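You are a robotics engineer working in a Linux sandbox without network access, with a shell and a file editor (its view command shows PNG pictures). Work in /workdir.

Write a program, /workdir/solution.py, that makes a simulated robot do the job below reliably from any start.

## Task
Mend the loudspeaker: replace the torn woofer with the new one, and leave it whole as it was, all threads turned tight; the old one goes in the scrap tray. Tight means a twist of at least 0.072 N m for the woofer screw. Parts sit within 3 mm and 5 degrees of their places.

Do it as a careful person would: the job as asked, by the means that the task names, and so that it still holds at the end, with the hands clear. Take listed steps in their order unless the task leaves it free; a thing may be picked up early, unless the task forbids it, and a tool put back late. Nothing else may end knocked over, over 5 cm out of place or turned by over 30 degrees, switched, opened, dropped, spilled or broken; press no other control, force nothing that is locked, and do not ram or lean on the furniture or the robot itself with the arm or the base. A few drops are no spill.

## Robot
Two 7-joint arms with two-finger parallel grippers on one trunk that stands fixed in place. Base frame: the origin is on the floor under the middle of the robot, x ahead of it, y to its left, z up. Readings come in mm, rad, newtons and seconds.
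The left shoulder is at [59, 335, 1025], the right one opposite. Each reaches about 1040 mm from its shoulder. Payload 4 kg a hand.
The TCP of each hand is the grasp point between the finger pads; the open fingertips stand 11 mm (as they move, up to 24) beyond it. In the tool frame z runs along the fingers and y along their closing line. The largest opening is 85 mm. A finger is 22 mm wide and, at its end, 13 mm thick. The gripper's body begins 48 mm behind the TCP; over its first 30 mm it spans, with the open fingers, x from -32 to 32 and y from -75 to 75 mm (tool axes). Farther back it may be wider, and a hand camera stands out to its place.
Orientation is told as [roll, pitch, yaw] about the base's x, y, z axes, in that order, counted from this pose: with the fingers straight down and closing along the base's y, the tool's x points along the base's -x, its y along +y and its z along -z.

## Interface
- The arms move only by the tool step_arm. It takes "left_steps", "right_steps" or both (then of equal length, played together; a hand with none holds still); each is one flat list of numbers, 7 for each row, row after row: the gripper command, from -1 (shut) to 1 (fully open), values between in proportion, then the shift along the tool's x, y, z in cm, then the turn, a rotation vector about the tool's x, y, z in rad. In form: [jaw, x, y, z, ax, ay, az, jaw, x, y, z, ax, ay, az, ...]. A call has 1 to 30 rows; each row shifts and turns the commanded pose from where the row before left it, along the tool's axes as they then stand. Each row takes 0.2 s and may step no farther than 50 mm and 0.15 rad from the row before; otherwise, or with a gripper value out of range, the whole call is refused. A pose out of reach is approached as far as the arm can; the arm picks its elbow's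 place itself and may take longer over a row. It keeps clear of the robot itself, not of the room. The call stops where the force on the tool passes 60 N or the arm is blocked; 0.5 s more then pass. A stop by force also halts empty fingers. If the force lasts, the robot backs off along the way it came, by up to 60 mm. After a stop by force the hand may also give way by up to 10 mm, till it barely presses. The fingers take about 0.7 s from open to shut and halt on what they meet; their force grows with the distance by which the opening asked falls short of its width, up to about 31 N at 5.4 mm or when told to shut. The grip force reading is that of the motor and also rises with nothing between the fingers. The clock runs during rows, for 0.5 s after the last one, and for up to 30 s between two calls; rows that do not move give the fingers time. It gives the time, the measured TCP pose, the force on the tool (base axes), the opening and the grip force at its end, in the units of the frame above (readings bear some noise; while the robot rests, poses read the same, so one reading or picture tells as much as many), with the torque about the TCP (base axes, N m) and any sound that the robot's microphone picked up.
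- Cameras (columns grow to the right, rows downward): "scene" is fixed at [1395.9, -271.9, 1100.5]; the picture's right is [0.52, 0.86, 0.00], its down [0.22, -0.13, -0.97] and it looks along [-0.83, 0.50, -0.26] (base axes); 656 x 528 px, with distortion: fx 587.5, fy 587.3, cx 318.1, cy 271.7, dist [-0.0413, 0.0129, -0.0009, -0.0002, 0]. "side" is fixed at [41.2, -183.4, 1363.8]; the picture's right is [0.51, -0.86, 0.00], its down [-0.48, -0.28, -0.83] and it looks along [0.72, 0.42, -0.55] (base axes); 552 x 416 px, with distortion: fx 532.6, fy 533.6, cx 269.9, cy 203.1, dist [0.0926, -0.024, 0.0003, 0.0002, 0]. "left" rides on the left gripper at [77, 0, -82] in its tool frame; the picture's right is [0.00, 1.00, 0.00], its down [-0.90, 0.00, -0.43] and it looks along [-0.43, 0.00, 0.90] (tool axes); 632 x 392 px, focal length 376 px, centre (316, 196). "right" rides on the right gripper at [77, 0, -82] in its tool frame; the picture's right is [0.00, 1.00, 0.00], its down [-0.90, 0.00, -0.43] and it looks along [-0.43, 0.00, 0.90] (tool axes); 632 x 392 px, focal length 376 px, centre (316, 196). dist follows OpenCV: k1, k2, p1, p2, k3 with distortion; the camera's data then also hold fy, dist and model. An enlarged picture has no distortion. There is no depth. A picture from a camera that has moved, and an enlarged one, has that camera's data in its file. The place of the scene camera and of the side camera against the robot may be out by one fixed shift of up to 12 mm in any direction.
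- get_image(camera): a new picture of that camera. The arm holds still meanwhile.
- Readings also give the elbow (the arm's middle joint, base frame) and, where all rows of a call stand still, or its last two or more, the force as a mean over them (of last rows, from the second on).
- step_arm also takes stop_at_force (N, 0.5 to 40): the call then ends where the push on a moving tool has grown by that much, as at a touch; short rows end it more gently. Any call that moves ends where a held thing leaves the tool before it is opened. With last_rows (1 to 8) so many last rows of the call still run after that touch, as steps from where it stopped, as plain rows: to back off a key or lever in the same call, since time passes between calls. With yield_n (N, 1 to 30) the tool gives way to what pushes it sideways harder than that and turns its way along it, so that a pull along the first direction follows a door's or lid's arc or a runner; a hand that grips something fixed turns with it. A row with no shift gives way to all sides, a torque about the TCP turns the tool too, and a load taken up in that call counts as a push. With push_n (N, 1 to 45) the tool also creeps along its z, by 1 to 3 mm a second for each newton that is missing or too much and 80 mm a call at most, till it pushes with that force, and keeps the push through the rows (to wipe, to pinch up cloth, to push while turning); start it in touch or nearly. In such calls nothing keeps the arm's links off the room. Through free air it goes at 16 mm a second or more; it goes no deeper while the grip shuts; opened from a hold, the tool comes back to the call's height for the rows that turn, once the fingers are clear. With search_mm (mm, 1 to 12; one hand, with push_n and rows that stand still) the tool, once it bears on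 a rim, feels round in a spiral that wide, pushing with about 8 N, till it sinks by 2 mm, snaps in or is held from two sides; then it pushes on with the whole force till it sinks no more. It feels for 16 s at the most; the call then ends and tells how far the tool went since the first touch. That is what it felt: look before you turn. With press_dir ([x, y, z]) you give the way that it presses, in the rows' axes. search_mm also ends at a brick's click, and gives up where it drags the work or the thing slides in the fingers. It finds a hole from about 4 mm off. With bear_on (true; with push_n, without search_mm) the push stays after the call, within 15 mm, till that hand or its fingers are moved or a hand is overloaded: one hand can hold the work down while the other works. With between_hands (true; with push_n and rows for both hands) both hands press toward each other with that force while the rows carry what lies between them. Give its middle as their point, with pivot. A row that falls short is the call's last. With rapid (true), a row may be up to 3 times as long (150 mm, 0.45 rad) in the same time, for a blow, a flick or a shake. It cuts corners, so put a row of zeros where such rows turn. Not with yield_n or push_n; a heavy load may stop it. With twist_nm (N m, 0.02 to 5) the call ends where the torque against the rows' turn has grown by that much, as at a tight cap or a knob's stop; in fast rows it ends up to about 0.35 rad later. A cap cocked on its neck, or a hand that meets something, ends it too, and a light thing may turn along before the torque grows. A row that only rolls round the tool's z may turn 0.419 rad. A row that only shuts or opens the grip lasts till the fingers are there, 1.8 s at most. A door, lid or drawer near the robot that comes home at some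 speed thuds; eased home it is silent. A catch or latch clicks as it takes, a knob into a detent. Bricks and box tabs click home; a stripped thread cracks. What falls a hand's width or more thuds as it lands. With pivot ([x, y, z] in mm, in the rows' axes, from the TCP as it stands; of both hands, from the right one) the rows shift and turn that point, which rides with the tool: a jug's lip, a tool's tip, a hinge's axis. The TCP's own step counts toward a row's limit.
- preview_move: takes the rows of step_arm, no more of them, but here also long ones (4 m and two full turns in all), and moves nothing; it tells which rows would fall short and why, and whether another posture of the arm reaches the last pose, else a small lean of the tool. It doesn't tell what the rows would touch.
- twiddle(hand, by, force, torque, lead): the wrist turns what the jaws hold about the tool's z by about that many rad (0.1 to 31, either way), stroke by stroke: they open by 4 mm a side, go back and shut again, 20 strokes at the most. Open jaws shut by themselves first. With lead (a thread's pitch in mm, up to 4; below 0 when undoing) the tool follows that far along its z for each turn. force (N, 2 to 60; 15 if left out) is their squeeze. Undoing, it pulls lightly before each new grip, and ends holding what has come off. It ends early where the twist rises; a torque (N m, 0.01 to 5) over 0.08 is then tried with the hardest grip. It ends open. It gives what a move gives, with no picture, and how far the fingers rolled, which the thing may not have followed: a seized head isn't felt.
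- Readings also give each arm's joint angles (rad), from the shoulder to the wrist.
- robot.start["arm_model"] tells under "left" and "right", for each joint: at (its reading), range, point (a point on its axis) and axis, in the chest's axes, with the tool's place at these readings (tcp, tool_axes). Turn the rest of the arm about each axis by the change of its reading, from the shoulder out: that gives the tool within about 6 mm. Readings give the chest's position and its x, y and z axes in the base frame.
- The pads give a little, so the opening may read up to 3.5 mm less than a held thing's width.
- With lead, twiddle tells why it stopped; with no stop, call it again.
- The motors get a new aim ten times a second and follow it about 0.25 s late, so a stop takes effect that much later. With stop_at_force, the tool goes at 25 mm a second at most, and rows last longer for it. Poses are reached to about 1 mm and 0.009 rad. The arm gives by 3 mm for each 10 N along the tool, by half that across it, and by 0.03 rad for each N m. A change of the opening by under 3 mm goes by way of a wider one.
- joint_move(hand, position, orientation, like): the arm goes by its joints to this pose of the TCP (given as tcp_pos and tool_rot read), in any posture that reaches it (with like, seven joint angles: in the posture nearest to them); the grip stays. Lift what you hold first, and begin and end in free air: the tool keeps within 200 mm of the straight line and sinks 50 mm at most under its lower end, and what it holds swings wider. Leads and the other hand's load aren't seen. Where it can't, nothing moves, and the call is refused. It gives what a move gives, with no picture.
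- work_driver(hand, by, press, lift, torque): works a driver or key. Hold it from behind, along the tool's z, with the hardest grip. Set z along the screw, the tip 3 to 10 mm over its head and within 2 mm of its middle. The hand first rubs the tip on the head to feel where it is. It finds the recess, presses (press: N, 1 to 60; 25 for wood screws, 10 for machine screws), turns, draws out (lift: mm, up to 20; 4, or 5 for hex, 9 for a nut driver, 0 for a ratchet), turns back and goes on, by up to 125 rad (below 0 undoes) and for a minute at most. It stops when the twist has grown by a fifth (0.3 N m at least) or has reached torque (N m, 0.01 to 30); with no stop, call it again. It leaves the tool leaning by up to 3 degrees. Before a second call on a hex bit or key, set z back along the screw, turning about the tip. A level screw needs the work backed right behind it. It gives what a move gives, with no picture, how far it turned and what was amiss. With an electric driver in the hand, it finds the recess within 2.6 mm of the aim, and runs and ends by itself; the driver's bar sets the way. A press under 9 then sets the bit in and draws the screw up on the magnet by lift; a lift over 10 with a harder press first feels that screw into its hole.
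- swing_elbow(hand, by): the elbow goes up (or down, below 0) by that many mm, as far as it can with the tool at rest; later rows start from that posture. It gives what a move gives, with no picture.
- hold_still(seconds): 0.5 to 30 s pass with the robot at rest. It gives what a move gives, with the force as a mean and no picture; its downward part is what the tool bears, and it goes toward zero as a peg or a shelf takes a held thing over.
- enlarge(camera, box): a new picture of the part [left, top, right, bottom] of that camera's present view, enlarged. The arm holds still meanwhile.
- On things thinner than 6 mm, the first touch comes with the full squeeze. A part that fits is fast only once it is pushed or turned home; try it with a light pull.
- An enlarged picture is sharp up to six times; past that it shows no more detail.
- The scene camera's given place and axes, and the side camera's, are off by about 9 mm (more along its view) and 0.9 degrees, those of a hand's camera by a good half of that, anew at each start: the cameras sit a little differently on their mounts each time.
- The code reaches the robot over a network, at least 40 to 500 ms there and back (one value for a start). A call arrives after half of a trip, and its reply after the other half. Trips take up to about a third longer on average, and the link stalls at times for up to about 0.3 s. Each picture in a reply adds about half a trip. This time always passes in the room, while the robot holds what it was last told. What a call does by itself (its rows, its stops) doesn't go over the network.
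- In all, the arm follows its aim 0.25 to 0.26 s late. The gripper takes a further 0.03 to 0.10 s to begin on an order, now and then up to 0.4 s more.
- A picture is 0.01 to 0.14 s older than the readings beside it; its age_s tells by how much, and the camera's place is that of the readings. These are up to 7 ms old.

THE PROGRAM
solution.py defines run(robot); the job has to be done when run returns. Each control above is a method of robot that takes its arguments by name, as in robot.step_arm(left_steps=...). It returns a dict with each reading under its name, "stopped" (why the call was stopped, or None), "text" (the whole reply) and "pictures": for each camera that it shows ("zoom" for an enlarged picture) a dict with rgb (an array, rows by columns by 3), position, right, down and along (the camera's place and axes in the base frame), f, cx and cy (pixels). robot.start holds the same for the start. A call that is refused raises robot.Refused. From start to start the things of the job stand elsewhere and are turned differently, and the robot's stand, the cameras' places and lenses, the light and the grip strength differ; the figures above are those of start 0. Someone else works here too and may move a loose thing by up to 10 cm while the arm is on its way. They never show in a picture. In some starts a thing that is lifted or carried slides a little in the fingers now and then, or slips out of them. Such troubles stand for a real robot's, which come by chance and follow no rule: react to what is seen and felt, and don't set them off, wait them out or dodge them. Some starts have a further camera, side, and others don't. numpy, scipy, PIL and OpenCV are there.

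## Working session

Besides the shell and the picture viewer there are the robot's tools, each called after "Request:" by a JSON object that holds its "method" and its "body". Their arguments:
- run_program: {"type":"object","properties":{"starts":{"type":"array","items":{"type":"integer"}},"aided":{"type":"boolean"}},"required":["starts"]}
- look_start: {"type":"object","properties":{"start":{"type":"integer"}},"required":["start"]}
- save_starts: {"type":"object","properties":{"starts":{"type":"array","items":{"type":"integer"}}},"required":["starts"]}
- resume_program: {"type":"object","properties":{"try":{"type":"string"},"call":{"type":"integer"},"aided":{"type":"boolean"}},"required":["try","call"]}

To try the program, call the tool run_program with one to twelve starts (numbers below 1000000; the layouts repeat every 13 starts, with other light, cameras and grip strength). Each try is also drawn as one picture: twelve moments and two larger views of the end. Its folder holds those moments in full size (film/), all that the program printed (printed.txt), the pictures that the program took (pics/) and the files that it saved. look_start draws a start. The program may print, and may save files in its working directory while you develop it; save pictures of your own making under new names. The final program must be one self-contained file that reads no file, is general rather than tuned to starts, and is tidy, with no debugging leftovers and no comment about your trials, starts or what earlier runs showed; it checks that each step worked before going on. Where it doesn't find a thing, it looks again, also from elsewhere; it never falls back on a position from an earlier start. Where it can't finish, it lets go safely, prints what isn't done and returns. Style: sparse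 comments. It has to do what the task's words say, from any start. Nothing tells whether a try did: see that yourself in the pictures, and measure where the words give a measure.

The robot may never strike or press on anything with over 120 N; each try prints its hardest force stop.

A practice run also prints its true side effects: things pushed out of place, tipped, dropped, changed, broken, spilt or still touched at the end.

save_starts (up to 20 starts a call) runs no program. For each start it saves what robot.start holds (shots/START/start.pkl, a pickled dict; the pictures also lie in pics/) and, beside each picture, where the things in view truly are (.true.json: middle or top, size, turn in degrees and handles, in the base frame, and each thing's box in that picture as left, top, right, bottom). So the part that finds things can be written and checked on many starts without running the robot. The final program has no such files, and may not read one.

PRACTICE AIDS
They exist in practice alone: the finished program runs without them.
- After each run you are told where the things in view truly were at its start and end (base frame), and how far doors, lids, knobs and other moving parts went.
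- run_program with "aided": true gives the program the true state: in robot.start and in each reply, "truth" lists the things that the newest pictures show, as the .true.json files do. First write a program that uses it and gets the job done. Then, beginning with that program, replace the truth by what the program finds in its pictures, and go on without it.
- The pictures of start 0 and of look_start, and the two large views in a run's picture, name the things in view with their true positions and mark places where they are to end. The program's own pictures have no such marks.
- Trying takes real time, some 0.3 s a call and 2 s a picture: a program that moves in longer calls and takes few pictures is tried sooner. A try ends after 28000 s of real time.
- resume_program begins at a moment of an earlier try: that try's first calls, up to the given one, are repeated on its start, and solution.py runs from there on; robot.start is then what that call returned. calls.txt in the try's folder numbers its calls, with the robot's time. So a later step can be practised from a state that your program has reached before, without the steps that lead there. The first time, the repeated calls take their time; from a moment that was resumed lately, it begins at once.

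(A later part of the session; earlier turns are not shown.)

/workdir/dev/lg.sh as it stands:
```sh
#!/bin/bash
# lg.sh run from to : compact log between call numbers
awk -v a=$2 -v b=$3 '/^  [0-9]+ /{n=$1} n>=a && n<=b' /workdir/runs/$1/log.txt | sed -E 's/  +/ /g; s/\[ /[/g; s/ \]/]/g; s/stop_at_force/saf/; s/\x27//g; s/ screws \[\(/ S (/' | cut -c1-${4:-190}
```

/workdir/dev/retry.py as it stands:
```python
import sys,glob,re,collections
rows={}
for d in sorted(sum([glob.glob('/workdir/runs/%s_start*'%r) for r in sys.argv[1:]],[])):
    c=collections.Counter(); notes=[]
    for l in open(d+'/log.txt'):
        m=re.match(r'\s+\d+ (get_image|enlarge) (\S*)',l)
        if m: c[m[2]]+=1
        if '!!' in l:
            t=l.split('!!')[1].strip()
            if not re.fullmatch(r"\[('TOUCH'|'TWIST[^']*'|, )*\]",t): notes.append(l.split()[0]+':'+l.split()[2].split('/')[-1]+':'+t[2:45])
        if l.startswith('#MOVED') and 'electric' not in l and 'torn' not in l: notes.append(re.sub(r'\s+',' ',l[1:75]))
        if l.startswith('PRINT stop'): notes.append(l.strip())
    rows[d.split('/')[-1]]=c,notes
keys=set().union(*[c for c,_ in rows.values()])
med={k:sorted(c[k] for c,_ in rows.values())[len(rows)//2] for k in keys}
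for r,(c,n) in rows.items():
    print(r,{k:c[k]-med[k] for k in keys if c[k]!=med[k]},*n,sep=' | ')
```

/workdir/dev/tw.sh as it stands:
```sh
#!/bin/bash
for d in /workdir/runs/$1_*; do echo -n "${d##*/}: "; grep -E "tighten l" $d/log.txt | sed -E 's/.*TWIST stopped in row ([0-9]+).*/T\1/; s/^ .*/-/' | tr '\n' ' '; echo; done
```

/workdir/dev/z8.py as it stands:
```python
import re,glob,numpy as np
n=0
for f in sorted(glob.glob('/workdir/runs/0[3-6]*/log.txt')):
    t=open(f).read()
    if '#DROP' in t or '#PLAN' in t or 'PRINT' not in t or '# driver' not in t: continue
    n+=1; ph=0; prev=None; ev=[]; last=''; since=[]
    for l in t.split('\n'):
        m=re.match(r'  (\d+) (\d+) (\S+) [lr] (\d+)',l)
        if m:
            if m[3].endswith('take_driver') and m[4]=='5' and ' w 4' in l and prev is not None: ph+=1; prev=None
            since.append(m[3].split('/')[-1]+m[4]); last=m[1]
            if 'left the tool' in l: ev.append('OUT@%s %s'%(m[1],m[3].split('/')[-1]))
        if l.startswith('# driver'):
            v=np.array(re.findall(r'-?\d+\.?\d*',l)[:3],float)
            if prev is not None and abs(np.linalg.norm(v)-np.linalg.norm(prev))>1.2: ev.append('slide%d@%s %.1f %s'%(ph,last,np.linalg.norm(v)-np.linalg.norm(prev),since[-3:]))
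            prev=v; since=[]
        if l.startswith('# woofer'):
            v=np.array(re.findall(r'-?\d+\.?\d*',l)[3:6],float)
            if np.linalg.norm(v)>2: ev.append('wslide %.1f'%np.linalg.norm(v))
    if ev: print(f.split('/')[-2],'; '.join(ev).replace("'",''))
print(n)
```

Request:
{"method": "run_program", "body": {"starts": [231,232,233,234,235,236,237,238,239,240,241,242]}}

```text
start 231: the program ran to its end; ended at 760 s after 400 calls; force stops 0; side effects: none; picture: runs/066_start231/film.png
truly, at the start (base frame, mm): spare loudspeaker middle [634.0, 25.0, 806.0], turned 10.0 degrees; new woofer middle [376.0, -28.0, 773.0], turned -70.0 degrees; woofer screw middle [610.0, -60.0, 867.0], turned 10.0 degrees; woofer screw middle [596.0, 17.0, 867.0], turned 10.0 degrees; woofer screw middle [687.0, -46.0, 867.0], turned 10.0 degrees; woofer screw middle [673.0, 31.0, 867.0], turned 10.0 degrees; torn woofer middle [641.0, -15.0, 853.0], turned 10.0 degrees; scrap tray top [835.0, -25.0, 744.0], turned 0.0 degrees; electric cross screwdriver middle [379.0, 178.0, 899.0], turned -16.0 degrees; cross screwdriver middle [459.0, 155.0, 841.0], turned -16.0 degrees; way bar (green end pushed in: it drives in; red: o middle [380.0, 183.0, 848.0], slid to -5.0 (shut -5.0, open 5.0); electric cross screwdriver shaft middle [379.0, 178.0, 795.0], turned to -0.0 degrees (shut 0.0, open 360.0); tool block middle [419.0, 166.0, 775.0], turned -16.0 degrees
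truly, at the end (base frame, mm): spare loudspeaker middle [633.0, 24.0, 806.0], turned 10.0 degrees; new woofer middle [640.0, -16.0, 853.0], turned -80.0 degrees; woofer screw middle [608.0, -60.0, 867.0], turned -61.0 degrees; woofer screw middle [595.0, 17.0, 867.0], turned -114.0 degrees; woofer screw middle [685.0, -47.0, 867.0], turned -96.0 degrees; woofer screw middle [672.0, 30.0, 867.0], turned -118.0 degrees; torn woofer middle [819.0, -18.0, 777.0], turned 18.0 degrees; scrap tray top [835.0, -25.0, 744.0], turned 0.0 degrees; cross screwdriver middle [460.0, 160.0, 841.0], turned -18.0 degrees
truly, parts that move: way bar (green end pushed in: it drives in; red: o slides from -5 (shut) to 5 (open) mm: -5 at the start, -5 to 5 on the way, 5 at the end; electric cross screwdriver shaft turns from 0 (shut) to 360 (open) degrees: -0 at the start, -0 to 17286.1 on the way, 8135.5 at the end
stopped: the electric driver is nowhere to be seen. Not done: put back driver

start 232: the program ran to its end; ended at 705 s after 404 calls; force stops 0; side effects: none; picture: runs/066_start232/film.png
truly, at the start (base frame, mm): spare loudspeaker middle [646.0, 46.0, 806.0], turned 6.0 degrees; new woofer middle [379.0, -31.0, 773.0], turned 40.0 degrees; woofer screw middle [615.0, -37.0, 867.0], turned 6.0 degrees; woofer screw middle [607.0, 41.0, 867.0], turned 6.0 degrees; woofer screw middle [693.0, -28.0, 867.0], turned 6.0 degrees; woofer screw middle [685.0, 49.0, 867.0], turned 6.0 degrees; torn woofer middle [650.0, 6.0, 853.0], turned 6.0 degrees; scrap tray top [835.0, 25.0, 744.0], turned 0.0 degrees; electric cross screwdriver middle [350.0, 110.0, 899.0], turned 25.0 degrees; cross screwdriver middle [426.0, 144.0, 841.0], turned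 25.0 degrees; way bar (green end pushed in: it drives in; red: o middle [348.0, 114.0, 848.0], slid to -5.0 (shut -5.0, open 5.0); electric cross screwdriver shaft middle [351.0, 109.0, 795.0], turned to -0.0 degrees (shut 0.0, open 360.0); tool block middle [389.0, 127.0, 775.0], turned 25.0 degrees; leaflet middle [728.0, 390.0, 873.0], turned -18.0 degrees
truly, at the end (base frame, mm): spare loudspeaker middle [645.0, 46.0, 806.0], turned 6.0 degrees; new woofer middle [650.0, 6.0, 853.0], turned 6.0 degrees; woofer screw middle [614.0, -37.0, 867.0], turned -132.0 degrees; woofer screw middle [606.0, 41.0, 867.0], turned 80.0 degrees; woofer screw middle [692.0, -29.0, 867.0], turned -91.0 degrees; woofer screw middle [684.0, 49.0, 867.0], turned 104.0 degrees; torn woofer middle [819.0, 31.0, 777.0], turned 14.0 degrees; scrap tray top [835.0, 25.0, 744.0], turned 0.0 degrees; electric cross screwdriver middle [353.0, 110.0, 899.0], turned 26.0 degrees; way bar (green end pushed in: it drives in; red: o middle [350.0, 114.0, 848.0], slid to -5.0 (shut -5.0, open 5.0); cross screwdriver middle [427.0, 145.0, 841.0], turned 25.0 degrees; electric cross screwdriver shaft middle [351.0, 109.0, 795.0], turned to 6814.2 degrees (shut 0.0, open 360.0); tool block middle [389.0, 127.0, 775.0], turned 25.0 degrees
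truly, parts that move: way bar (green end pushed in: it drives in; red: o slides from -5 (shut) to 5 (open) mm: -5 at the start, -5 to 5 on the way, -5 at the end; electric cross screwdriver shaft turns from 0 (shut) to 360 (open) degrees: -0 at the start, -0 to 16181.1 on the way, 6814.2 at the end
done: the new woofer is in, its screws are tight and the torn one is in the scrap tray

start 233: the program ran to its end; ended at 668 s after 384 calls; force stops 0; side effects: none; picture: runs/066_start233/film.png
truly, at the start (base frame, mm): spare loudspeaker middle [646.0, 226.0, 806.0], turned -5.0 degrees; new woofer middle [409.0, 104.0, 773.0], turned -173.0 degrees; woofer screw middle [600.0, 150.0, 867.0], turned -5.0 degrees; woofer screw middle [607.0, 228.0, 867.0], turned -5.0 degrees; woofer screw middle [677.0, 143.0, 867.0], turned -5.0 degrees; woofer screw middle [684.0, 221.0, 867.0], turned -5.0 degrees; torn woofer middle [642.0, 186.0, 853.0], turned -5.0 degrees; scrap tray top [835.0, 125.0, 744.0], turned 0.0 degrees; electric cross screwdriver middle [353.0, 263.0, 899.0], turned 15.0 degrees; cross screwdriver middle [434.0, 284.0, 841.0], turned 15.0 degrees; way bar (green end pushed in: it drives in; red: o middle [352.0, 268.0, 848.0], slid to -5.0 (shut -5.0, open 5.0); electric cross screwdriver shaft middle [353.0, 262.0, 795.0], turned to -0.0 degrees (shut 0.0, open 360.0); tool block middle [394.0, 273.0, 775.0], turned 15.0 degrees; leaflet middle [770.0, 472.0, 873.0], turned -3.0 degrees
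truly, at the end (base frame, mm): spare loudspeaker middle [645.0, 225.0, 806.0], turned -5.0 degrees; new woofer middle [642.0, 185.0, 853.0], turned 175.0 degrees; woofer screw middle [599.0, 150.0, 867.0], turned 156.0 degrees; woofer screw middle [606.0, 228.0, 867.0], turned -7.0 degrees; woofer screw middle [676.0, 143.0, 867.0], turned -27.0 degrees; woofer screw middle [684.0, 220.0, 867.0], turned 4.0 degrees; torn woofer middle [820.0, 130.0, 777.0], turned -6.0 degrees; scrap tray top [835.0, 125.0, 744.0], turned 0.0 degrees; electric cross screwdriver middle [355.0, 263.0, 899.0], turned 16.0 degrees; way bar (green end pushed in: it drives in; red: o middle [353.0, 268.0, 848.0], slid to -5.0 (shut -5.0, open 5.0); cross screwdriver middle [434.0, 283.0, 841.0], turned 15.0 degrees; electric cross screwdriver shaft middle [353.0, 263.0, 795.0], turned to 7165.6 degrees (shut 0.0, open 360.0); tool block middle [394.0, 274.0, 775.0], turned 15.0 degrees
truly, parts that move: way bar (green end pushed in: it drives in; red: o slides from -5 (shut) to 5 (open) mm: -5 at the start, -5 to 5 on the way, -5 at the end; electric cross screwdriver shaft turns from 0 (shut) to 360 (open) degrees: -0 at the start, -0.4 to 16285.2 on the way, 7165.6 at the end
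done: the new woofer is in, its screws are tight and the torn one is in the scrap tray

start 234: the program ran to its end; ended at 739 s after 400 calls; force stops 0; side effects: none; picture: runs/066_start234/film.png
truly, at the start (base frame, mm): spare loudspeaker middle [666.0, 184.0, 806.0], turned 2.0 degrees; new woofer middle [462.0, 99.0, 773.0], turned -99.0 degrees; woofer screw middle [630.0, 104.0, 867.0], turned 2.0 degrees; woofer screw middle [627.0, 182.0, 867.0], turned 2.0 degrees; woofer screw middle [708.0, 106.0, 867.0], turned 2.0 degrees; woofer screw middle [705.0, 184.0, 867.0], turned 2.0 degrees; torn woofer middle [667.0, 144.0, 853.0], turned 2.0 degrees; scrap tray top [885.0, 125.0, 744.0], turned 0.0 degrees; electric cross screwdriver middle [426.0, 289.0, 899.0], turned -8.0 degrees; way bar (green end pushed in: it drives in; red: o middle [427.0, 293.0, 848.0], slid to -5.0 (shut -5.0, open 5.0); cross screwdriver middle [509.0, 276.0, 841.0], turned -8.0 degrees; tool block middle [468.0, 282.0, 775.0], turned -8.0 degrees; leaflet middle [777.0, 476.0, 873.0], turned 5.0 degrees
truly, at the end (base frame, mm): spare loudspeaker middle [666.0, 184.0, 806.0], turned 2.0 degrees; new woofer middle [667.0, 143.0, 853.0], turned -89.0 degrees; woofer screw middle [629.0, 104.0, 867.0], turned 22.0 degrees; woofer screw middle [707.0, 106.0, 867.0], turned -84.0 degrees; woofer screw middle [705.0, 184.0, 867.0], turned 122.0 degrees; torn woofer middle [867.0, 128.0, 777.0], turned 2.0 degrees; scrap tray top [885.0, 125.0, 744.0], turned 0.0 degrees; electric cross screwdriver middle [429.0, 288.0, 899.0], turned -6.0 degrees; way bar (green end pushed in: it drives in; red: o middle [428.0, 293.0, 848.0], slid to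 -5.0 (shut -5.0, open 5.0); cross screwdriver middle [509.0, 276.0, 841.0], turned -8.0 degrees; electric cross screwdriver shaft middle [426.0, 288.0, 795.0], turned to 8024.6 degrees (shut 0.0, open 360.0); tool block middle [468.0, 282.0, 775.0], turned -8.0 degrees; leaflet middle [777.0, 476.0, 873.0], turned 5.0 degrees
truly, parts that move: way bar (green end pushed in: it drives in; red: o slides from -5 (shut) to 5 (open) mm: -5 at the start, -5 to 5 on the way, -5 at the end; electric cross screwdriver shaft turns from 0 (shut) to 360 (open) degrees: -0 at the start, -0 to 17553.6 on the way, 8024.6 at the end
done: the new woofer is in, its screws are tight and the torn one is in the scrap tray

start 235: the program ran to its end; ended at 730 s after 415 calls; force stops 0; side effects: none; picture: runs/066_start235/film.png
truly, at the start (base frame, mm): spare loudspeaker middle [634.0, 93.0, 806.0], turned 2.0 degrees; new woofer middle [437.0, -4.0, 773.0], turned 90.0 degrees; woofer screw middle [597.0, 13.0, 867.0], turned 2.0 degrees; woofer screw middle [595.0, 91.0, 867.0], turned 2.0 degrees; woofer screw middle [675.0, 15.0, 867.0], turned 2.0 degrees; woofer screw middle [673.0, 93.0, 867.0], turned 2.0 degrees; torn woofer middle [635.0, 53.0, 853.0], turned 2.0 degrees; scrap tray top [835.0, 25.0, 744.0], turned 0.0 degrees; electric cross screwdriver middle [362.0, 232.0, 899.0], turned 5.0 degrees; cross screwdriver middle [445.0, 238.0, 841.0], turned 5.0 degrees; way bar (green end pushed in: it drives in; red: o middle [361.0, 237.0, 848.0], slid to -5.0 (shut -5.0, open 5.0); electric cross screwdriver shaft middle [362.0, 231.0, 795.0], turned to -0.0 degrees (shut 0.0, open 360.0); tool block middle [404.0, 235.0, 775.0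], turned 5.0 degrees; leaflet middle [816.0, 370.0, 873.0], turned -6.0 degrees
truly, at the end (base frame, mm): spare loudspeaker middle [633.0, 93.0, 806.0], turned 1.0 degrees; new woofer middle [634.0, 53.0, 853.0], turned 92.0 degrees; woofer screw middle [596.0, 13.0, 867.0], turned 35.0 degrees; woofer screw middle [594.0, 91.0, 867.0], turned -157.0 degrees; woofer screw middle [674.0, 15.0, 867.0], turned -57.0 degrees; woofer screw middle [672.0, 93.0, 867.0], turned 123.0 degrees; torn woofer middle [820.0, 30.0, 777.0], turned 5.0 degrees; scrap tray top [835.0, 25.0, 744.0], turned 0.0 degrees; electric cross screwdriver middle [362.0, 234.0, 899.0], turned 5.0 degrees; way bar (green end pushed in: it drives in; red: o middle [361.0, 239.0, 848.0], slid to -5.0 (shut -5.0, open 5.0); cross screwdriver middle [445.0, 238.0, 841.0], turned 4.0 degrees; electric cross screwdriver shaft middle [361.0, 233.0, 795.0], turned to 7149.9 degrees (shut 0.0, open 360.0); tool block middle [404.0, 236.0, 775.0], turned 4.0 degrees
truly, parts that move: way bar (green end pushed in: it drives in; red: o slides from -5 (shut) to 5 (open) mm: -5 at the start, -5 to 5 on the way, -5 at the end; electric cross screwdriver shaft turns from 0 (shut) to 360 (open) degrees: -0 at the start, -0.6 to 16567.1 on the way, 7149.9 at the end
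done: the new woofer is in, its screws are tight and the torn one is in the scrap tray

start 236: the program ran to its end; ended at 645 s after 382 calls; force stops 0; side effects: none; picture: runs/066_start236/film.png
truly, at the start (base frame, mm): spare loudspeaker middle [627.0, 62.0, 806.0], turned 3.0 degrees; new woofer middle [450.0, 13.0, 773.0], turned 150.0 degrees; woofer screw middle [593.0, -19.0, 867.0], turned 3.0 degrees; woofer screw middle [589.0, 58.0, 867.0], turned 3.0 degrees; woofer screw middle [671.0, -15.0, 867.0], turned 3.0 degrees; woofer screw middle [666.0, 63.0, 867.0], turned 3.0 degrees; torn woofer middle [630.0, 22.0, 853.0], turned 3.0 degrees; scrap tray top [835.0, 25.0, 744.0], turned 0.0 degrees; cross screwdriver middle [423.0, 211.0, 841.0], turned 34.0 degrees; electric cross screwdriver middle [353.0, 166.0, 899.0], turned 34.0 degrees; way bar (green end pushed in: it drives in; red: o middle [350.0, 169.0, 848.0], slid to -5.0 (shut -5.0, open 5.0); electric cross screwdriver shaft middle [353.0, 165.0, 795.0], turned to -0.0 degrees (shut 0.0, open 360.0); tool block middle [388.0, 188.0, 775.0], turned 34.0 degrees
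truly, at the end (base frame, mm): spare loudspeaker middle [626.0, 61.0, 806.0], turned 3.0 degrees; new woofer middle [628.0, 21.0, 853.0], turned -177.0 degrees; woofer screw middle [591.0, -19.0, 867.0], turned -111.0 degrees; woofer screw middle [587.0, 58.0, 867.0], turned 86.0 degrees; woofer screw middle [669.0, -16.0, 867.0], turned -34.0 degrees; woofer screw middle [665.0, 62.0, 867.0], turned -44.0 degrees; torn woofer middle [820.0, 31.0, 777.0], turned 10.0 degrees; scrap tray top [835.0, 25.0, 744.0], turned 0.0 degrees; electric cross screwdriver middle [356.0, 165.0, 899.0], turned 35.0 degrees; way bar (green end pushed in: it drives in; red: o middle [352.0, 169.0, 849.0], slid to -5.0 (shut -5.0, open 5.0); cross screwdriver middle [422.0, 212.0, 841.0], turned 34.0 degrees; electric cross screwdriver shaft middle [353.0, 165.0, 795.0], turned to 6373.9 degrees (shut 0.0, open 360.0); tool block middle [388.0, 188.0, 775.0], turned 34.0 degrees
truly, parts that move: way bar (green end pushed in: it drives in; red: o slides from -5 (shut) to 5 (open) mm: -5 at the start, -5 to 5 on the way, -5 at the end; electric cross screwdriver shaft turns from 0 (shut) to 360 (open) degrees: -0 at the start, -0 to 15765.9 on the way, 6373.9 at the end
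done: the new woofer is in, its screws are tight and the torn one is in the scrap tray

start 237: the program ran to its end; ended at 647 s after 388 calls; force stops 0; side effects: none; picture: runs/066_start237/film.png
truly, at the start (base frame, mm): spare loudspeaker middle [682.0, 142.0, 806.0], turned 0.0 degrees; new woofer middle [503.0, 65.0, 773.0], turned -152.0 degrees; woofer screw middle [643.0, 63.0, 867.0], turned 0.0 degrees; woofer screw middle [643.0, 141.0, 867.0], turned 0.0 degrees; woofer screw middle [721.0, 141.0, 867.0], turned 0.0 degrees; torn woofer middle [682.0, 102.0, 853.0], turned 0.0 degrees; scrap tray top [885.0, 75.0, 744.0], turned 0.0 degrees; electric cross screwdriver middle [439.0, 231.0, 899.0], turned 22.0 degrees; way bar (green end pushed in: it drives in; red: o middle [437.0, 236.0, 848.0], slid to -5.0 (shut -5.0, open 5.0); cross screwdriver middle [517.0, 261.0, 841.0], turned 22.0 degrees; electric cross screwdriver shaft middle [439.0, 231.0, 795.0], turned to -0.0 degrees (shut 0.0, open 360.0); tool block middle [479.0, 246.0, 775.0], turned 22.0 degrees
truly, at the end (base frame, mm): spare loudspeaker middle [682.0, 142.0, 806.0], turned 0.0 degrees; new woofer middle [681.0, 103.0, 853.0], turned 180.0 degrees; woofer screw middle [642.0, 64.0, 867.0], turned -32.0 degrees; torn woofer middle [867.0, 80.0, 777.0], turned 2.0 degrees; scrap tray top [885.0, 75.0, 744.0], turned 0.0 degrees; electric cross screwdriver middle [442.0, 231.0, 899.0], turned 23.0 degrees; way bar (green end pushed in: it drives in; red: o middle [439.0, 236.0, 849.0], slid to -5.0 (shut -5.0, open 5.0); cross screwdriver middle [517.0, 262.0, 841.0], turned 21.0 degrees; electric cross screwdriver shaft middle [439.0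, 232.0, 795.0], turned to 6677.1 degrees (shut 0.0, open 360.0); tool block middle [479.0, 247.0, 775.0], turned 21.0 degrees
truly, parts that move: way bar (green end pushed in: it drives in; red: o slides from -5 (shut) to 5 (open) mm: -5 at the start, -5 to 5 on the way, -5 at the end; electric cross screwdriver shaft turns from 0 (shut) to 360 (open) degrees: -0 at the start, -0 to 16158.5 on the way, 6677.1 at the end
done: the new woofer is in, its screws are tight and the torn one is in the scrap tray

start 238: the program ran to its end; ended at 663 s after 374 calls; force stops 0; side effects: none; picture: runs/066_start238/film.png
truly, at the start (base frame, mm): spare loudspeaker middle [633.0, 41.0, 806.0], turned -10.0 degrees; new woofer middle [409.0, -37.0, 773.0], turned -136.0 degrees; woofer screw middle [581.0, -30.0, 867.0], turned -10.0 degrees; woofer screw middle [594.0, 47.0, 867.0], turned -10.0 degrees; woofer screw middle [658.0, -43.0, 867.0], turned -10.0 degrees; woofer screw middle [671.0, 34.0, 867.0], turned -10.0 degrees; torn woofer middle [626.0, 2.0, 853.0], turned -10.0 degrees; scrap tray top [835.0, -25.0, 744.0], turned 0.0 degrees; electric cross screwdriver middle [380.0, 166.0, 899.0], turned -2.0 degrees; cross screwdriver middle [463.0, 161.0, 841.0], turned -2.0 degrees; way bar (green end pushed in: it drives in; red: o middle [380.0, 170.0, 848.0], slid to -5.0 (shut -5.0, open 5.0); electric cross screwdriver shaft middle [380.0, 165.0, 795.0], turned to -0.0 degrees (shut 0.0, open 360.0); tool block middle [422.0, 163.0, 775.0], turned -2.0 degrees
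truly, at the end (base frame, mm): spare loudspeaker middle [632.0, 41.0, 806.0], turned -10.0 degrees; new woofer middle [625.0, 1.0, 853.0], turned -100.0 degrees; woofer screw middle [581.0, -31.0, 867.0], turned -3.0 degrees; woofer screw middle [594.0, 46.0, 867.0], turned -176.0 degrees; woofer screw middle [657.0, -44.0, 867.0], turned 176.0 degrees; woofer screw middle [670.0, 33.0, 867.0], turned 167.0 degrees; torn woofer middle [818.0, -19.0, 777.0], turned -5.0 degrees; scrap tray top [835.0, -25.0, 744.0], turned 0.0 degrees; electric cross screwdriver middle [382.0, 165.0, 899.0], turned -3.0 degrees; way bar (green end pushed in: it drives in; red: o middle [381.0, 170.0, 848.0], slid to -5.0 (shut -5.0, open 5.0); cross screwdriver middle [463.0, 161.0, 841.0], turned -2.0 degrees; electric cross screwdriver shaft middle [380.0, 164.0, 795.0], turned to 7383.0 degrees (shut 0.0, open 360.0); tool block middle [422.0, 163.0, 775.0], turned -2.0 degrees
truly, parts that move: way bar (green end pushed in: it drives in; red: o slides from -5 (shut) to 5 (open) mm: -5 at the start, -5 to 5 on the way, -5 at the end; electric cross screwdriver shaft turns from 0 (shut) to 360 (open) degrees: -0 at the start, -0.5 to 16394.9 on the way, 7383 at the end
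done: the new woofer is in, its screws are tight and the torn one is in the scrap tray

start 239: the program ran to its end; ended at 665 s after 383 calls; force stops 0; side effects: none; picture: runs/066_start239/film.png
truly, at the start (base frame, mm): spare loudspeaker middle [567.0, -24.0, 806.0], turned -2.0 degrees; new woofer middle [325.0, -67.0, 773.0], turned -56.0 degrees; woofer screw middle [526.0, -102.0, 867.0], turned -2.0 degrees; woofer screw middle [528.0, -24.0, 867.0], turned -2.0 degrees; woofer screw middle [604.0, -105.0, 867.0], turned -2.0 degrees; woofer screw middle [606.0, -27.0, 867.0], turned -2.0 degrees; torn woofer middle [566.0, -64.0, 853.0], turned -2.0 degrees; scrap tray top [785.0, -75.0, 744.0], turned 0.0 degrees; electric cross screwdriver middle [302.0, 128.0, 899.0], turned -22.0 degrees; cross screwdriver middle [379.0, 96.0, 841.0], turned -22.0 degrees; way bar (green end pushed in: it drives in; red: o middle [304.0, 133.0, 848.0], slid to -5.0 (shut -5.0, open 5.0); electric cross screwdriver shaft middle [302.0, 128.0, 795.0], turned to -0.0 degrees (shut 0.0, open 360.0); tool block middle [341.0, 112.0, 775.0], turned -22.0 degrees; leaflet middle [692.0, 236.0, 873.0], turned -7.0 degrees
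truly, at the end (base frame, mm): spare loudspeaker middle [567.0, -25.0, 806.0], turned -2.0 degrees; new woofer middle [565.0, -65.0, 853.0], turned -92.0 degrees; woofer screw middle [524.0, -102.0, 867.0], turned -43.0 degrees; woofer screw middle [528.0, -24.0, 867.0], turned 52.0 degrees; woofer screw middle [602.0, -105.0, 867.0], turned 143.0 degrees; woofer screw middle [605.0, -27.0, 867.0], turned 138.0 degrees; torn woofer middle [769.0, -67.0, 777.0], turned 8.0 degrees; scrap tray top [785.0, -75.0, 744.0], turned 0.0 degrees; electric cross screwdriver middle [303.0, 130.0, 899.0], turned -22.0 degrees; way bar (green end pushed in: it drives in; red: o middle [304.0, 134.0, 848.0], slid to -5.0 (shut -5.0, open 5.0); cross screwdriver middle [379.0, 98.0, 841.0], turned -22.0 degrees; electric cross screwdriver shaft middle [302.0, 128.0, 795.0], turned to 6903.4 degrees (shut 0.0, open 360.0); tool block middle [341.0, 112.0, 775.0], turned -22.0 degrees
truly, parts that move: way bar (green end pushed in: it drives in; red: o slides from -5 (shut) to 5 (open) mm: -5 at the start, -5 to 5 on the way, -5 at the end; electric cross screwdriver shaft turns from 0 (shut) to 360 (open) degrees: -0 at the start, -0.4 to 16098.4 on the way, 6903.4 at the end
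done: the new woofer is in, its screws are tight and the torn one is in the scrap tray

start 240: the program ran to its end; ended at 707 s after 391 calls; force stops 0; side effects: none; picture: runs/066_start240/film.png
truly, at the start (base frame, mm): spare loudspeaker middle [639.0, 80.0, 806.0], turned 0.0 degrees; new woofer middle [441.0, 21.0, 773.0], turned -177.0 degrees; woofer screw middle [600.0, 1.0, 867.0], turned 0.0 degrees; woofer screw middle [600.0, 79.0, 867.0], turned 0.0 degrees; woofer screw middle [678.0, 1.0, 867.0], turned 0.0 degrees; woofer screw middle [678.0, 79.0, 867.0], turned 0.0 degrees; torn woofer middle [639.0, 40.0, 853.0], turned 0.0 degrees; scrap tray top [835.0, 25.0, 744.0], turned 0.0 degrees; electric cross screwdriver middle [379.0, 214.0, 899.0], turned -16.0 degrees; cross screwdriver middle [459.0, 191.0, 841.0], turned -16.0 degrees; way bar (green end pushed in: it drives in; red: o middle [380.0, 219.0, 848.0], slid to -5.0 (shut -5.0, open 5.0); electric cross screwdriver shaft middle [378.0, 214.0, 795.0], turned to -0.0 degrees (shut 0.0, open 360.0); tool block middle [419.0, 202.0, 775.0], turned -16.0 degrees
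truly, at the end (base frame, mm): spare loudspeaker middle [638.0, 80.0, 806.0], turned 0.0 degrees; new woofer middle [638.0, 40.0, 853.0], turned 180.0 degrees; woofer screw middle [599.0, 1.0, 867.0], turned -153.0 degrees; woofer screw middle [599.0, 79.0, 867.0], turned -127.0 degrees; woofer screw middle [677.0, 1.0, 867.0], turned 121.0 degrees; woofer screw middle [677.0, 79.0, 867.0], turned -1.0 degrees; torn woofer middle [818.0, 32.0, 777.0], turned 5.0 degrees; scrap tray top [835.0, 25.0, 744.0], turned 0.0 degrees; electric cross screwdriver middle [379.0, 212.0, 899.0], turned -16.0 degrees; way bar (green end pushed in: it drives in; red: o middle [380.0, 218.0, 849.0], slid to -5.0 (shut -5.0, open 5.0); cross screwdriver middle [458.0, 192.0, 841.0], turned -16.0 degrees; electric cross screwdriver shaft middle [378.0, 215.0, 795.0], turned to 7321.1 degrees (shut 0.0, open 360.0); tool block middle [419.0, 203.0, 775.0], turned -16.0 degrees
truly, parts that move: way bar (green end pushed in: it drives in; red: o slides from -5 (shut) to 5 (open) mm: -5 at the start, -5 to 5 on the way, -5 at the end; electric cross screwdriver shaft turns from 0 (shut) to 360 (open) degrees: -0 at the start, -0 to 16828 on the way, 7321.1 at the end
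done: the new woofer is in, its screws are tight and the torn one is in the scrap tray

start 241: the program ran to its end; ended at 770 s after 394 calls; force stops 0; side effects: none; picture: runs/066_start241/film.png
truly, at the start (base frame, mm): spare loudspeaker middle [628.0, 111.0, 806.0], turned -5.0 degrees; new woofer middle [397.0, 51.0, 773.0], turned -85.0 degrees; woofer screw middle [583.0, 35.0, 867.0], turned -5.0 degrees; woofer screw middle [589.0, 113.0, 867.0], turned -5.0 degrees; woofer screw middle [660.0, 29.0, 867.0], turned -5.0 degrees; woofer screw middle [667.0, 107.0, 867.0], turned -5.0 degrees; torn woofer middle [625.0, 71.0, 853.0], turned -5.0 degrees; scrap tray top [835.0, 75.0, 744.0], turned 0.0 degrees; electric cross screwdriver middle [362.0, 248.0, 899.0], turned -14.0 degrees; cross screwdriver middle [443.0, 227.0, 841.0], turned -14.0 degrees; way bar (green end pushed in: it drives in; red: o middle [363.0, 252.0, 848.0], slid to -5.0 (shut -5.0, open 5.0); electric cross screwdriver shaft middle [362.0, 247.0, 795.0], turned to -0.0 degrees (shut 0.0, open 360.0); tool block middle [403.0, 237.0, 775.0], turned -14.0 degrees
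truly, at the end (base frame, mm): spare loudspeaker middle [628.0, 110.0, 806.0], turned -5.0 degrees; new woofer middle [623.0, 70.0, 853.0], turned -96.0 degrees; woofer screw middle [581.0, 35.0, 867.0], turned -56.0 degrees; woofer screw middle [589.0, 113.0, 867.0], turned 101.0 degrees; woofer screw middle [659.0, 28.0, 867.0], turned 123.0 degrees; woofer screw middle [666.0, 105.0, 867.0], turned -157.0 degrees; torn woofer middle [819.0, 80.0, 777.0], turned 1.0 degrees; scrap tray top [835.0, 75.0, 744.0], turned 0.0 degrees; electric cross screwdriver middle [362.0, 246.0, 899.0], turned -14.0 degrees; way bar (green end pushed in: it drives in; red: o middle [362.0, 252.0, 848.0], slid to -5.0 (shut -5.0, open 5.0); cross screwdriver middle [441.0, 227.0, 841.0], turned -14.0 degrees; electric cross screwdriver shaft middle [360.0, 247.0, 795.0], turned to 6707.4 degrees (shut 0.0, open 360.0); tool block middle [401.0, 236.0, 775.0], turned -14.0 degrees
truly, parts that move: way bar (green end pushed in: it drives in; red: o slides from -5 (shut) to 5 (open) mm: -5 at the start, -5 to 5 on the way, -5 at the end; electric cross screwdriver shaft turns from 0 (shut) to 360 (open) degrees: -0 at the start, -0 to 17732.5 on the way, 6707.4 at the end
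done: the new woofer is in, its screws are tight and the torn one is in the scrap tray

start 242: the program ran to its end; ended at 689 s after 416 calls; force stops 0; side effects: none; picture: runs/066_start242/film.png
truly, at the start (base frame, mm): spare loudspeaker middle [634.0, 77.0, 806.0], turned -10.0 degrees; new woofer middle [408.0, 4.0, 773.0], turned 174.0 degrees; woofer screw middle [583.0, 6.0, 867.0], turned -10.0 degrees; woofer screw middle [596.0, 82.0, 867.0], turned -10.0 degrees; woofer screw middle [660.0, -8.0, 867.0], turned -10.0 degrees; woofer screw middle [673.0, 69.0, 867.0], turned -10.0 degrees; torn woofer middle [628.0, 37.0, 853.0], turned -10.0 degrees; scrap tray top [835.0, 25.0, 744.0], turned 0.0 degrees; electric cross screwdriver middle [376.0, 206.0, 899.0], turned 26.0 degrees; cross screwdriver middle [451.0, 242.0, 841.0], turned 26.0 degrees; way bar (green end pushed in: it drives in; red: o middle [374.0, 210.0, 848.0], slid to -5.0 (shut -5.0, open 5.0); electric cross screwdriver shaft middle [376.0, 205.0, 795.0], turned to -0.0 degrees (shut 0.0, open 360.0); tool block middle [414.0, 224.0, 775.0], turned 26.0 degrees
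truly, at the end (base frame, mm): spare loudspeaker middle [634.0, 77.0, 806.0], turned -10.0 degrees; new woofer middle [628.0, 38.0, 853.0], turned 170.0 degrees; woofer screw middle [582.0, 6.0, 867.0], turned -164.0 degrees; woofer screw middle [596.0, 83.0, 867.0], turned 143.0 degrees; woofer screw middle [659.0, -8.0, 867.0], turned -56.0 degrees; woofer screw middle [672.0, 69.0, 867.0], turned -171.0 degrees; torn woofer middle [819.0, 31.0, 777.0], turned -5.0 degrees; scrap tray top [835.0, 25.0, 744.0], turned 0.0 degrees; electric cross screwdriver middle [378.0, 209.0, 899.0], turned 26.0 degrees; way bar (green end pushed in: it drives in; red: o middle [375.0, 212.0, 848.0], slid to -5.0 (shut -5.0, open 5.0); cross screwdriver middle [452.0, 241.0, 841.0], turned 26.0 degrees; electric cross screwdriver shaft middle [376.0, 206.0, 795.0], turned to 6140.6 degrees (shut 0.0, open 360.0); tool block middle [414.0, 224.0, 775.0], turned 26.0 degrees
truly, parts that move: way bar (green end pushed in: it drives in; red: o slides from -5 (shut) to 5 (open) mm: -5 at the start, -5 to 5 on the way, -5 at the end; electric cross screwdriver shaft turns from 0 (shut) to 360 (open) degrees: -0 at the start, -0.1 to 15410.7 on the way, 6140.6 at the end
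done: the new woofer is in, its screws are tight and the torn one is in the scrap tray
```

```bash
cd /workdir && n=$(grep -E "left the tool" runs/066_start231/log.txt | awk '{print $1}' | tail -1); dev/lg.sh 066_start231 $((n-3)) $((n+1)) 250 | grep -v "put miss"; python dev/z8.py | grep ^066 | cut -c1-250; python dev/retry.py 066 2>&1 | sed -E "s/\| [0-9]+:set_way:heard: click'\]//g; s/:the left tool went since the first touch: \[//g" | cut -c1-200; dev/tw.sh 066
```

```text
 374 711 tighten l 30 {push_n: 10, twist_nm: 0.13} [608.1 -59.5 1069.9] F [0. 0.1 -0.4] Tz 0.01 w 42.0 j 1.01 2.38 !! [TWIST stopped in row 22 ]
# tip [0.5 0.04 1.6]
 375 713 tighten l 10 {push_n: 4, twist_nm: 0.13} [608.1 -59.1 1069.9] F [0.1 0.3 -0.5] Tz 0.2 w 42.0 j 1.04 2.47 !! [TWIST stopped in row 4 (]
# tip [0.31 0.05 1.6]
 376 715 tighten/draw_bit l 7 [608.4 -59.7 1100.6] F [0.2 -0.4 -3.8] Tz -0.03 w 42.0 j 0.93 2.46 
 377 721 dock_driver l 30 [432.6 26.3 1102.1] F [0.1 0.3 0.3] Tz 0.01 w 0.0 j 0.89 0.27 !! [heard: thud, stopped in row 25 (left hand): the held thing left the tool; the commanded pose is now the measured one]
 378 724 take_driver l 10 [379.7 177.3 993.2] F [0.3 0.4 0.3] Tz -0.04 w 70.6 j 1.51 -0.14 
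066_start231 wslide 3.9; slide1@358 1.9 [tighten10, draw_bit7, seat_bit6]; OUT@377 dock_driver
066_start234 slide0@65 2.4 [undo6, draw_bit7, seat_bit6]
066_start235 slide0@76 2.0 [draw_bit7, dock_driver30, dock_driver4]; OUT@203 carry
066_start231 | {'take_driver/find_driver/scan': 7, 'set_way': -1, 'take_driver': 2, 'set_way/turn_in_dock': -1, 'set_way/green_shows': -2, 'leave_driver/turn_in_dock': -1, 'dock_driver': -3}  | 377:do
066_start232 | {}  
066_start233 | {} | 83:dock_driver  
066_start234 | {}  
066_start235 | {'fit_new_woofer/find_cabinet': 1, 'fit_new_woofer/lift_woofer': 1, 'fit_new_woofer/find_woofer/scan': 1} | 203:carry:stopped in row 7 (left hand): the held thin  | 395:dock_driver 
066_start236 | {}  
066_start237 | {}  | 367:dock_driver 
066_start238 | {}  
066_start239 | {} | 87:dock_driver  
066_start240 | {}  
066_start241 | {}  | 373:dock_driver 
066_start242 | {}  
066_start231: - T22 T4 - T26 T5 - T22 T4 - T22 T4 
066_start232: - T25 T4 - T26 T5 - T25 T4 - T25 T10 
066_start233: - T24 T4 - T25 T4 - T26 T4 - T23 T5 
066_start234: - T23 T4 - T25 - T3 - T21 - T5 - T22 T4 
066_start235: - T29 - T5 - T26 T4 - T30 T4 - T27 T4 
066_start236: - T26 T5 - T25 T4 - T25 - T10 - T24 T4 
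066_start237: - T24 T5 - T26 T4 - T23 T9 - T26 T4 
066_start238: - T25 T4 - T28 T4 - T22 T4 - T23 T5 
066_start239: - T24 - T5 - T22 T4 - T27 T4 - T29 T5 
066_start240: - T24 T4 - T24 T4 - T24 - T14 - T26 T4 
066_start241: - T22 T5 - T25 T4 - T21 T4 - T23 T4 
066_start242: - T27 T5 - T27 T4 - T24 T10 - T27 T4 
```

View /workdir/runs/066_start231/film.png

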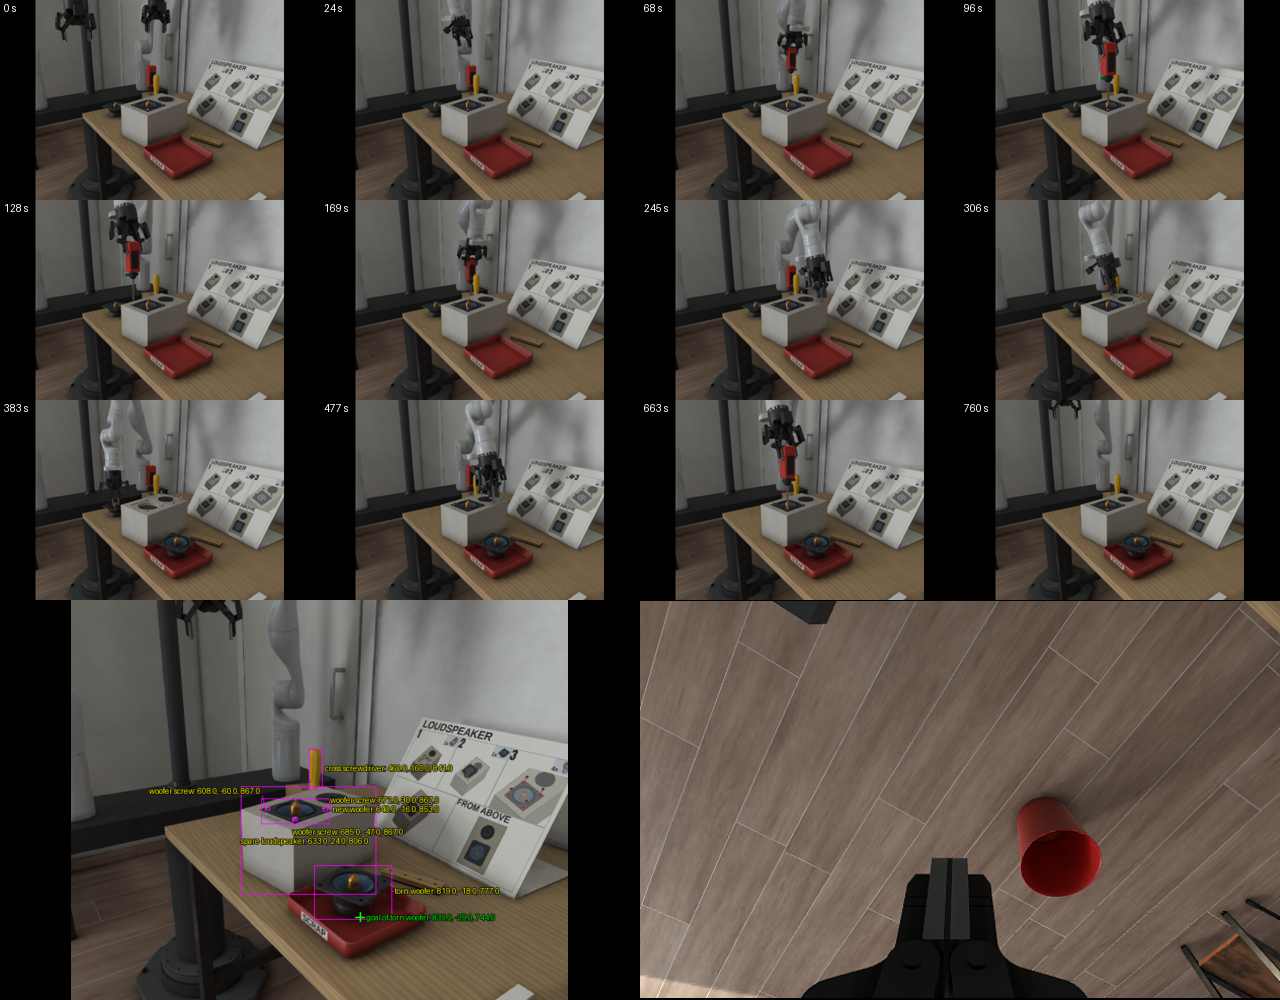

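```bash
cd /workdir; ls; wc -l src/*.py; cat dev/build.sh; ls runs | tail -5
```

```text
dev
pics
runs
shots
solution.py
src
src_driver
src_fingers
src_v37
src_v42
src_v45
src_v49
src_v52
src_v56
src_v59
src_v61
src_v66
start0
view
  102 src/a_geo.py
  197 src/b_vis.py
  129 src/c_arm.py
  866 src/d_job.py
 1294 total
#!/bin/bash
cd /workdir
cat src/[a-z]_*.py > solution.py
[ "$1" = debug ] && cat dev/shim.py >> solution.py
[ -n "$2" ] && cat "$2" >> solution.py
python -c "import runpy; runpy.run_path('solution.py')" && wc -l solution.py
066_start238
066_start239
066_start240
066_start241
066_start242
```

```bash
cd /workdir; cat src/c_arm.py
```

```text
class Arm:
    """One arm. sense is the way round that its wrist can turn the hand from pointing away from the shoulder."""

    def __init__(self, robot, side, sense):
        self.robot, self.side, self.sense, self.shoulder = robot, side, sense, SHOULDER * [1, sense, 1]
        self.reading, self.jaw, self.holding = robot.start, 1.0, None
        self.aim = self.pose()

    def read(self, name):
        return np.array(self.reading[self.side + '_' + name], float)

    def pose(self):
        return self.read('tcp_pos'), Rotation.from_euler('xyz', self.read('tool_rot')).as_matrix() @ FLIP

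    def at(self, point):
        position, R = self.pose()
        return position + R @ point

    def yaw_and_swing(self, position, R):
        axis = np.cross(-UP, R[:, 2])
        size = np.linalg.norm(axis)
        swing = axis / max(size, 1e-9) * np.arctan2(size, -R[2, 2])
        middle = radial(position, self.shoulder) + self.sense * 2.6
        return middle + wrap(bearing(rot(-swing) @ R @ FLIP @ X) - middle), swing

    def spare_reach(self, position, R):
        return REACH - np.linalg.norm(position + R @ WRIST - self.shoulder)

    def reachable(self, position, R, point):
        """That pose, leaned outward about point by a few degrees if the arm is too short for it."""
        swing, fixed = np.cross(heading(radial(position, self.shoulder)), UP), position + R @ point
        for lean in np.arange(0, 4.1, 0.5) * DEG:
            Q = rot(lean * swing) @ R
            if self.spare_reach(fixed - Q @ point, Q) > 0:
                break
        return fixed - Q @ point, Q

    def rows(self, way, step, turn):
        (position, R), rows = self.aim, []
        for goal, Q in way:
            Q = R if Q is None else Q
            (yaw, swing), (new_yaw, new_swing) = self.yaw_and_swing(position, R), self.yaw_and_swing(goal, Q)
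            angle = abs(new_yaw - yaw) + np.linalg.norm(new_swing - swing)
            count = int(np.ceil(max(1, np.linalg.norm(goal - position) / step, angle / turn)))
            for t in np.arange(1, count + 1) / count:
                N = rot(swing + t * (new_swing - swing)) @ rot((yaw + t * (new_yaw - yaw)) * UP) @ FLIP
                rows.append([self.jaw, *(R.T @ (goal - position) / count / 10), *rotvec(R.T @ N)])
                R = N
            position = np.array(goal, float)
        self.aim = position, R
        return rows

    def play(self, way=(), step=40, turn=0.14, rest=1, **options):
        """Run through the poses of way; tells why the arm stopped early, if it did."""
        rows = self.rows(way, step, turn) + [[self.jaw, 0, 0, 0, 0, 0, 0]] * rest
        for first in range(0, len(rows), 30):
            steps = [float(v) for row in rows[first:first + 30] for v in row]
            self.reading = self.robot.step_arm(**{self.side + '_steps': steps}, **options)
            stopped = self.reading['stopped'] or ('out of reach' if 'out of reach' in self.reading['text'] else None)
            if self.holding and (self.read('width') < 3 or 'left the tool' in (stopped or '')):
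                lost, self.holding, self.aim = self.holding, None, self.pose()
                raise Slipped(f'the {lost} slipped out of the hand')
            if stopped:
                self.aim = self.pose()
                return stopped
        return None

    def go(self, *way, step=40, trust=0.3, slack=15):
        goal = way[-1][0], next((R for _, R in way[::-1] if R is not None), self.aim[1])
        stopped = self.play(way, step)
        if stopped == 'out of reach':
            stopped = self.play([goal], step)
        position, R = self.pose()
        miss, tilt = position - goal[0], rotvec(R @ goal[1].T)
        if stopped and (stopped != 'out of reach' or np.linalg.norm(miss) > slack):
            raise Trouble(f'the {self.side} arm did not get there: {stopped}')
        if stopped or np.linalg.norm(miss) > 2.5 or np.linalg.norm(tilt) > 0.015:
            trust = 1.0
        self.aim = goal[0] + trust * miss, rot(trust * tilt) @ goal[1]

    def put(self, point, target, R, within=0.5, tries=4):
        for _ in range(tries):
            self.go(self.reachable(target - R @ point, R, point), step=15, trust=0.5)
            miss = self.at(point) - target
            if np.hypot(*miss[:2]) < within and abs(miss[2]) < 2 * within:
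                return

    def feel(self, shift, force, step):
        """Shift till something is touched; tells whether it was."""
        return bool(self.play([(self.aim[0] + shift, None)], step, stop_at_force=force))

    def rise(self, by, step=15):
        self.go((self.aim[0] + by * UP, None), step=step)

    def above(self, point, z):
        """The waypoint straight up that brings point to the height z, unless it is higher already."""
        position, R = self.aim
        return self.reachable(position + max(0.0, z - (position + R @ point)[2]) * UP, R, point)

    def turned(self, point, angle, turn):
        """The waypoints, turn apart, that turn the hand about the vertical through point."""
        position, R = self.aim
        count = int(np.ceil(abs(angle) / turn))
        turns = [rot(angle * k / count * UP) @ R for k in range(1, count + 1)]
        return [(position + R @ point - Q @ point, Q) for Q in turns]

    def set_jaw(self, width):
        self.jaw = width / 42.5 - 1

    def grip(self, width, rest=4):
        self.set_jaw(width)
        self.play(rest=rest)
        return self.read('width')

    def release(self, width, rise, step=15):
        self.holding = None
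        self.grip(width)
        self.rise(rise, step)

    def press(self, force, way=(), **options):
        stopped = self.play(way, push_n=force, press_dir=[float(v) for v in self.pose()[1].T @ -UP], **options)
        self.aim = self.pose()[0], self.aim[1]
        return stopped

    def twist(self, point, angle, turn, force, torque):
        """Press down and turn about the vertical through point; tells whether that torque came up."""
        return 'torque' in (self.press(force, self.turned(point, angle, turn), rest=0, twist_nm=torque) or '')
```

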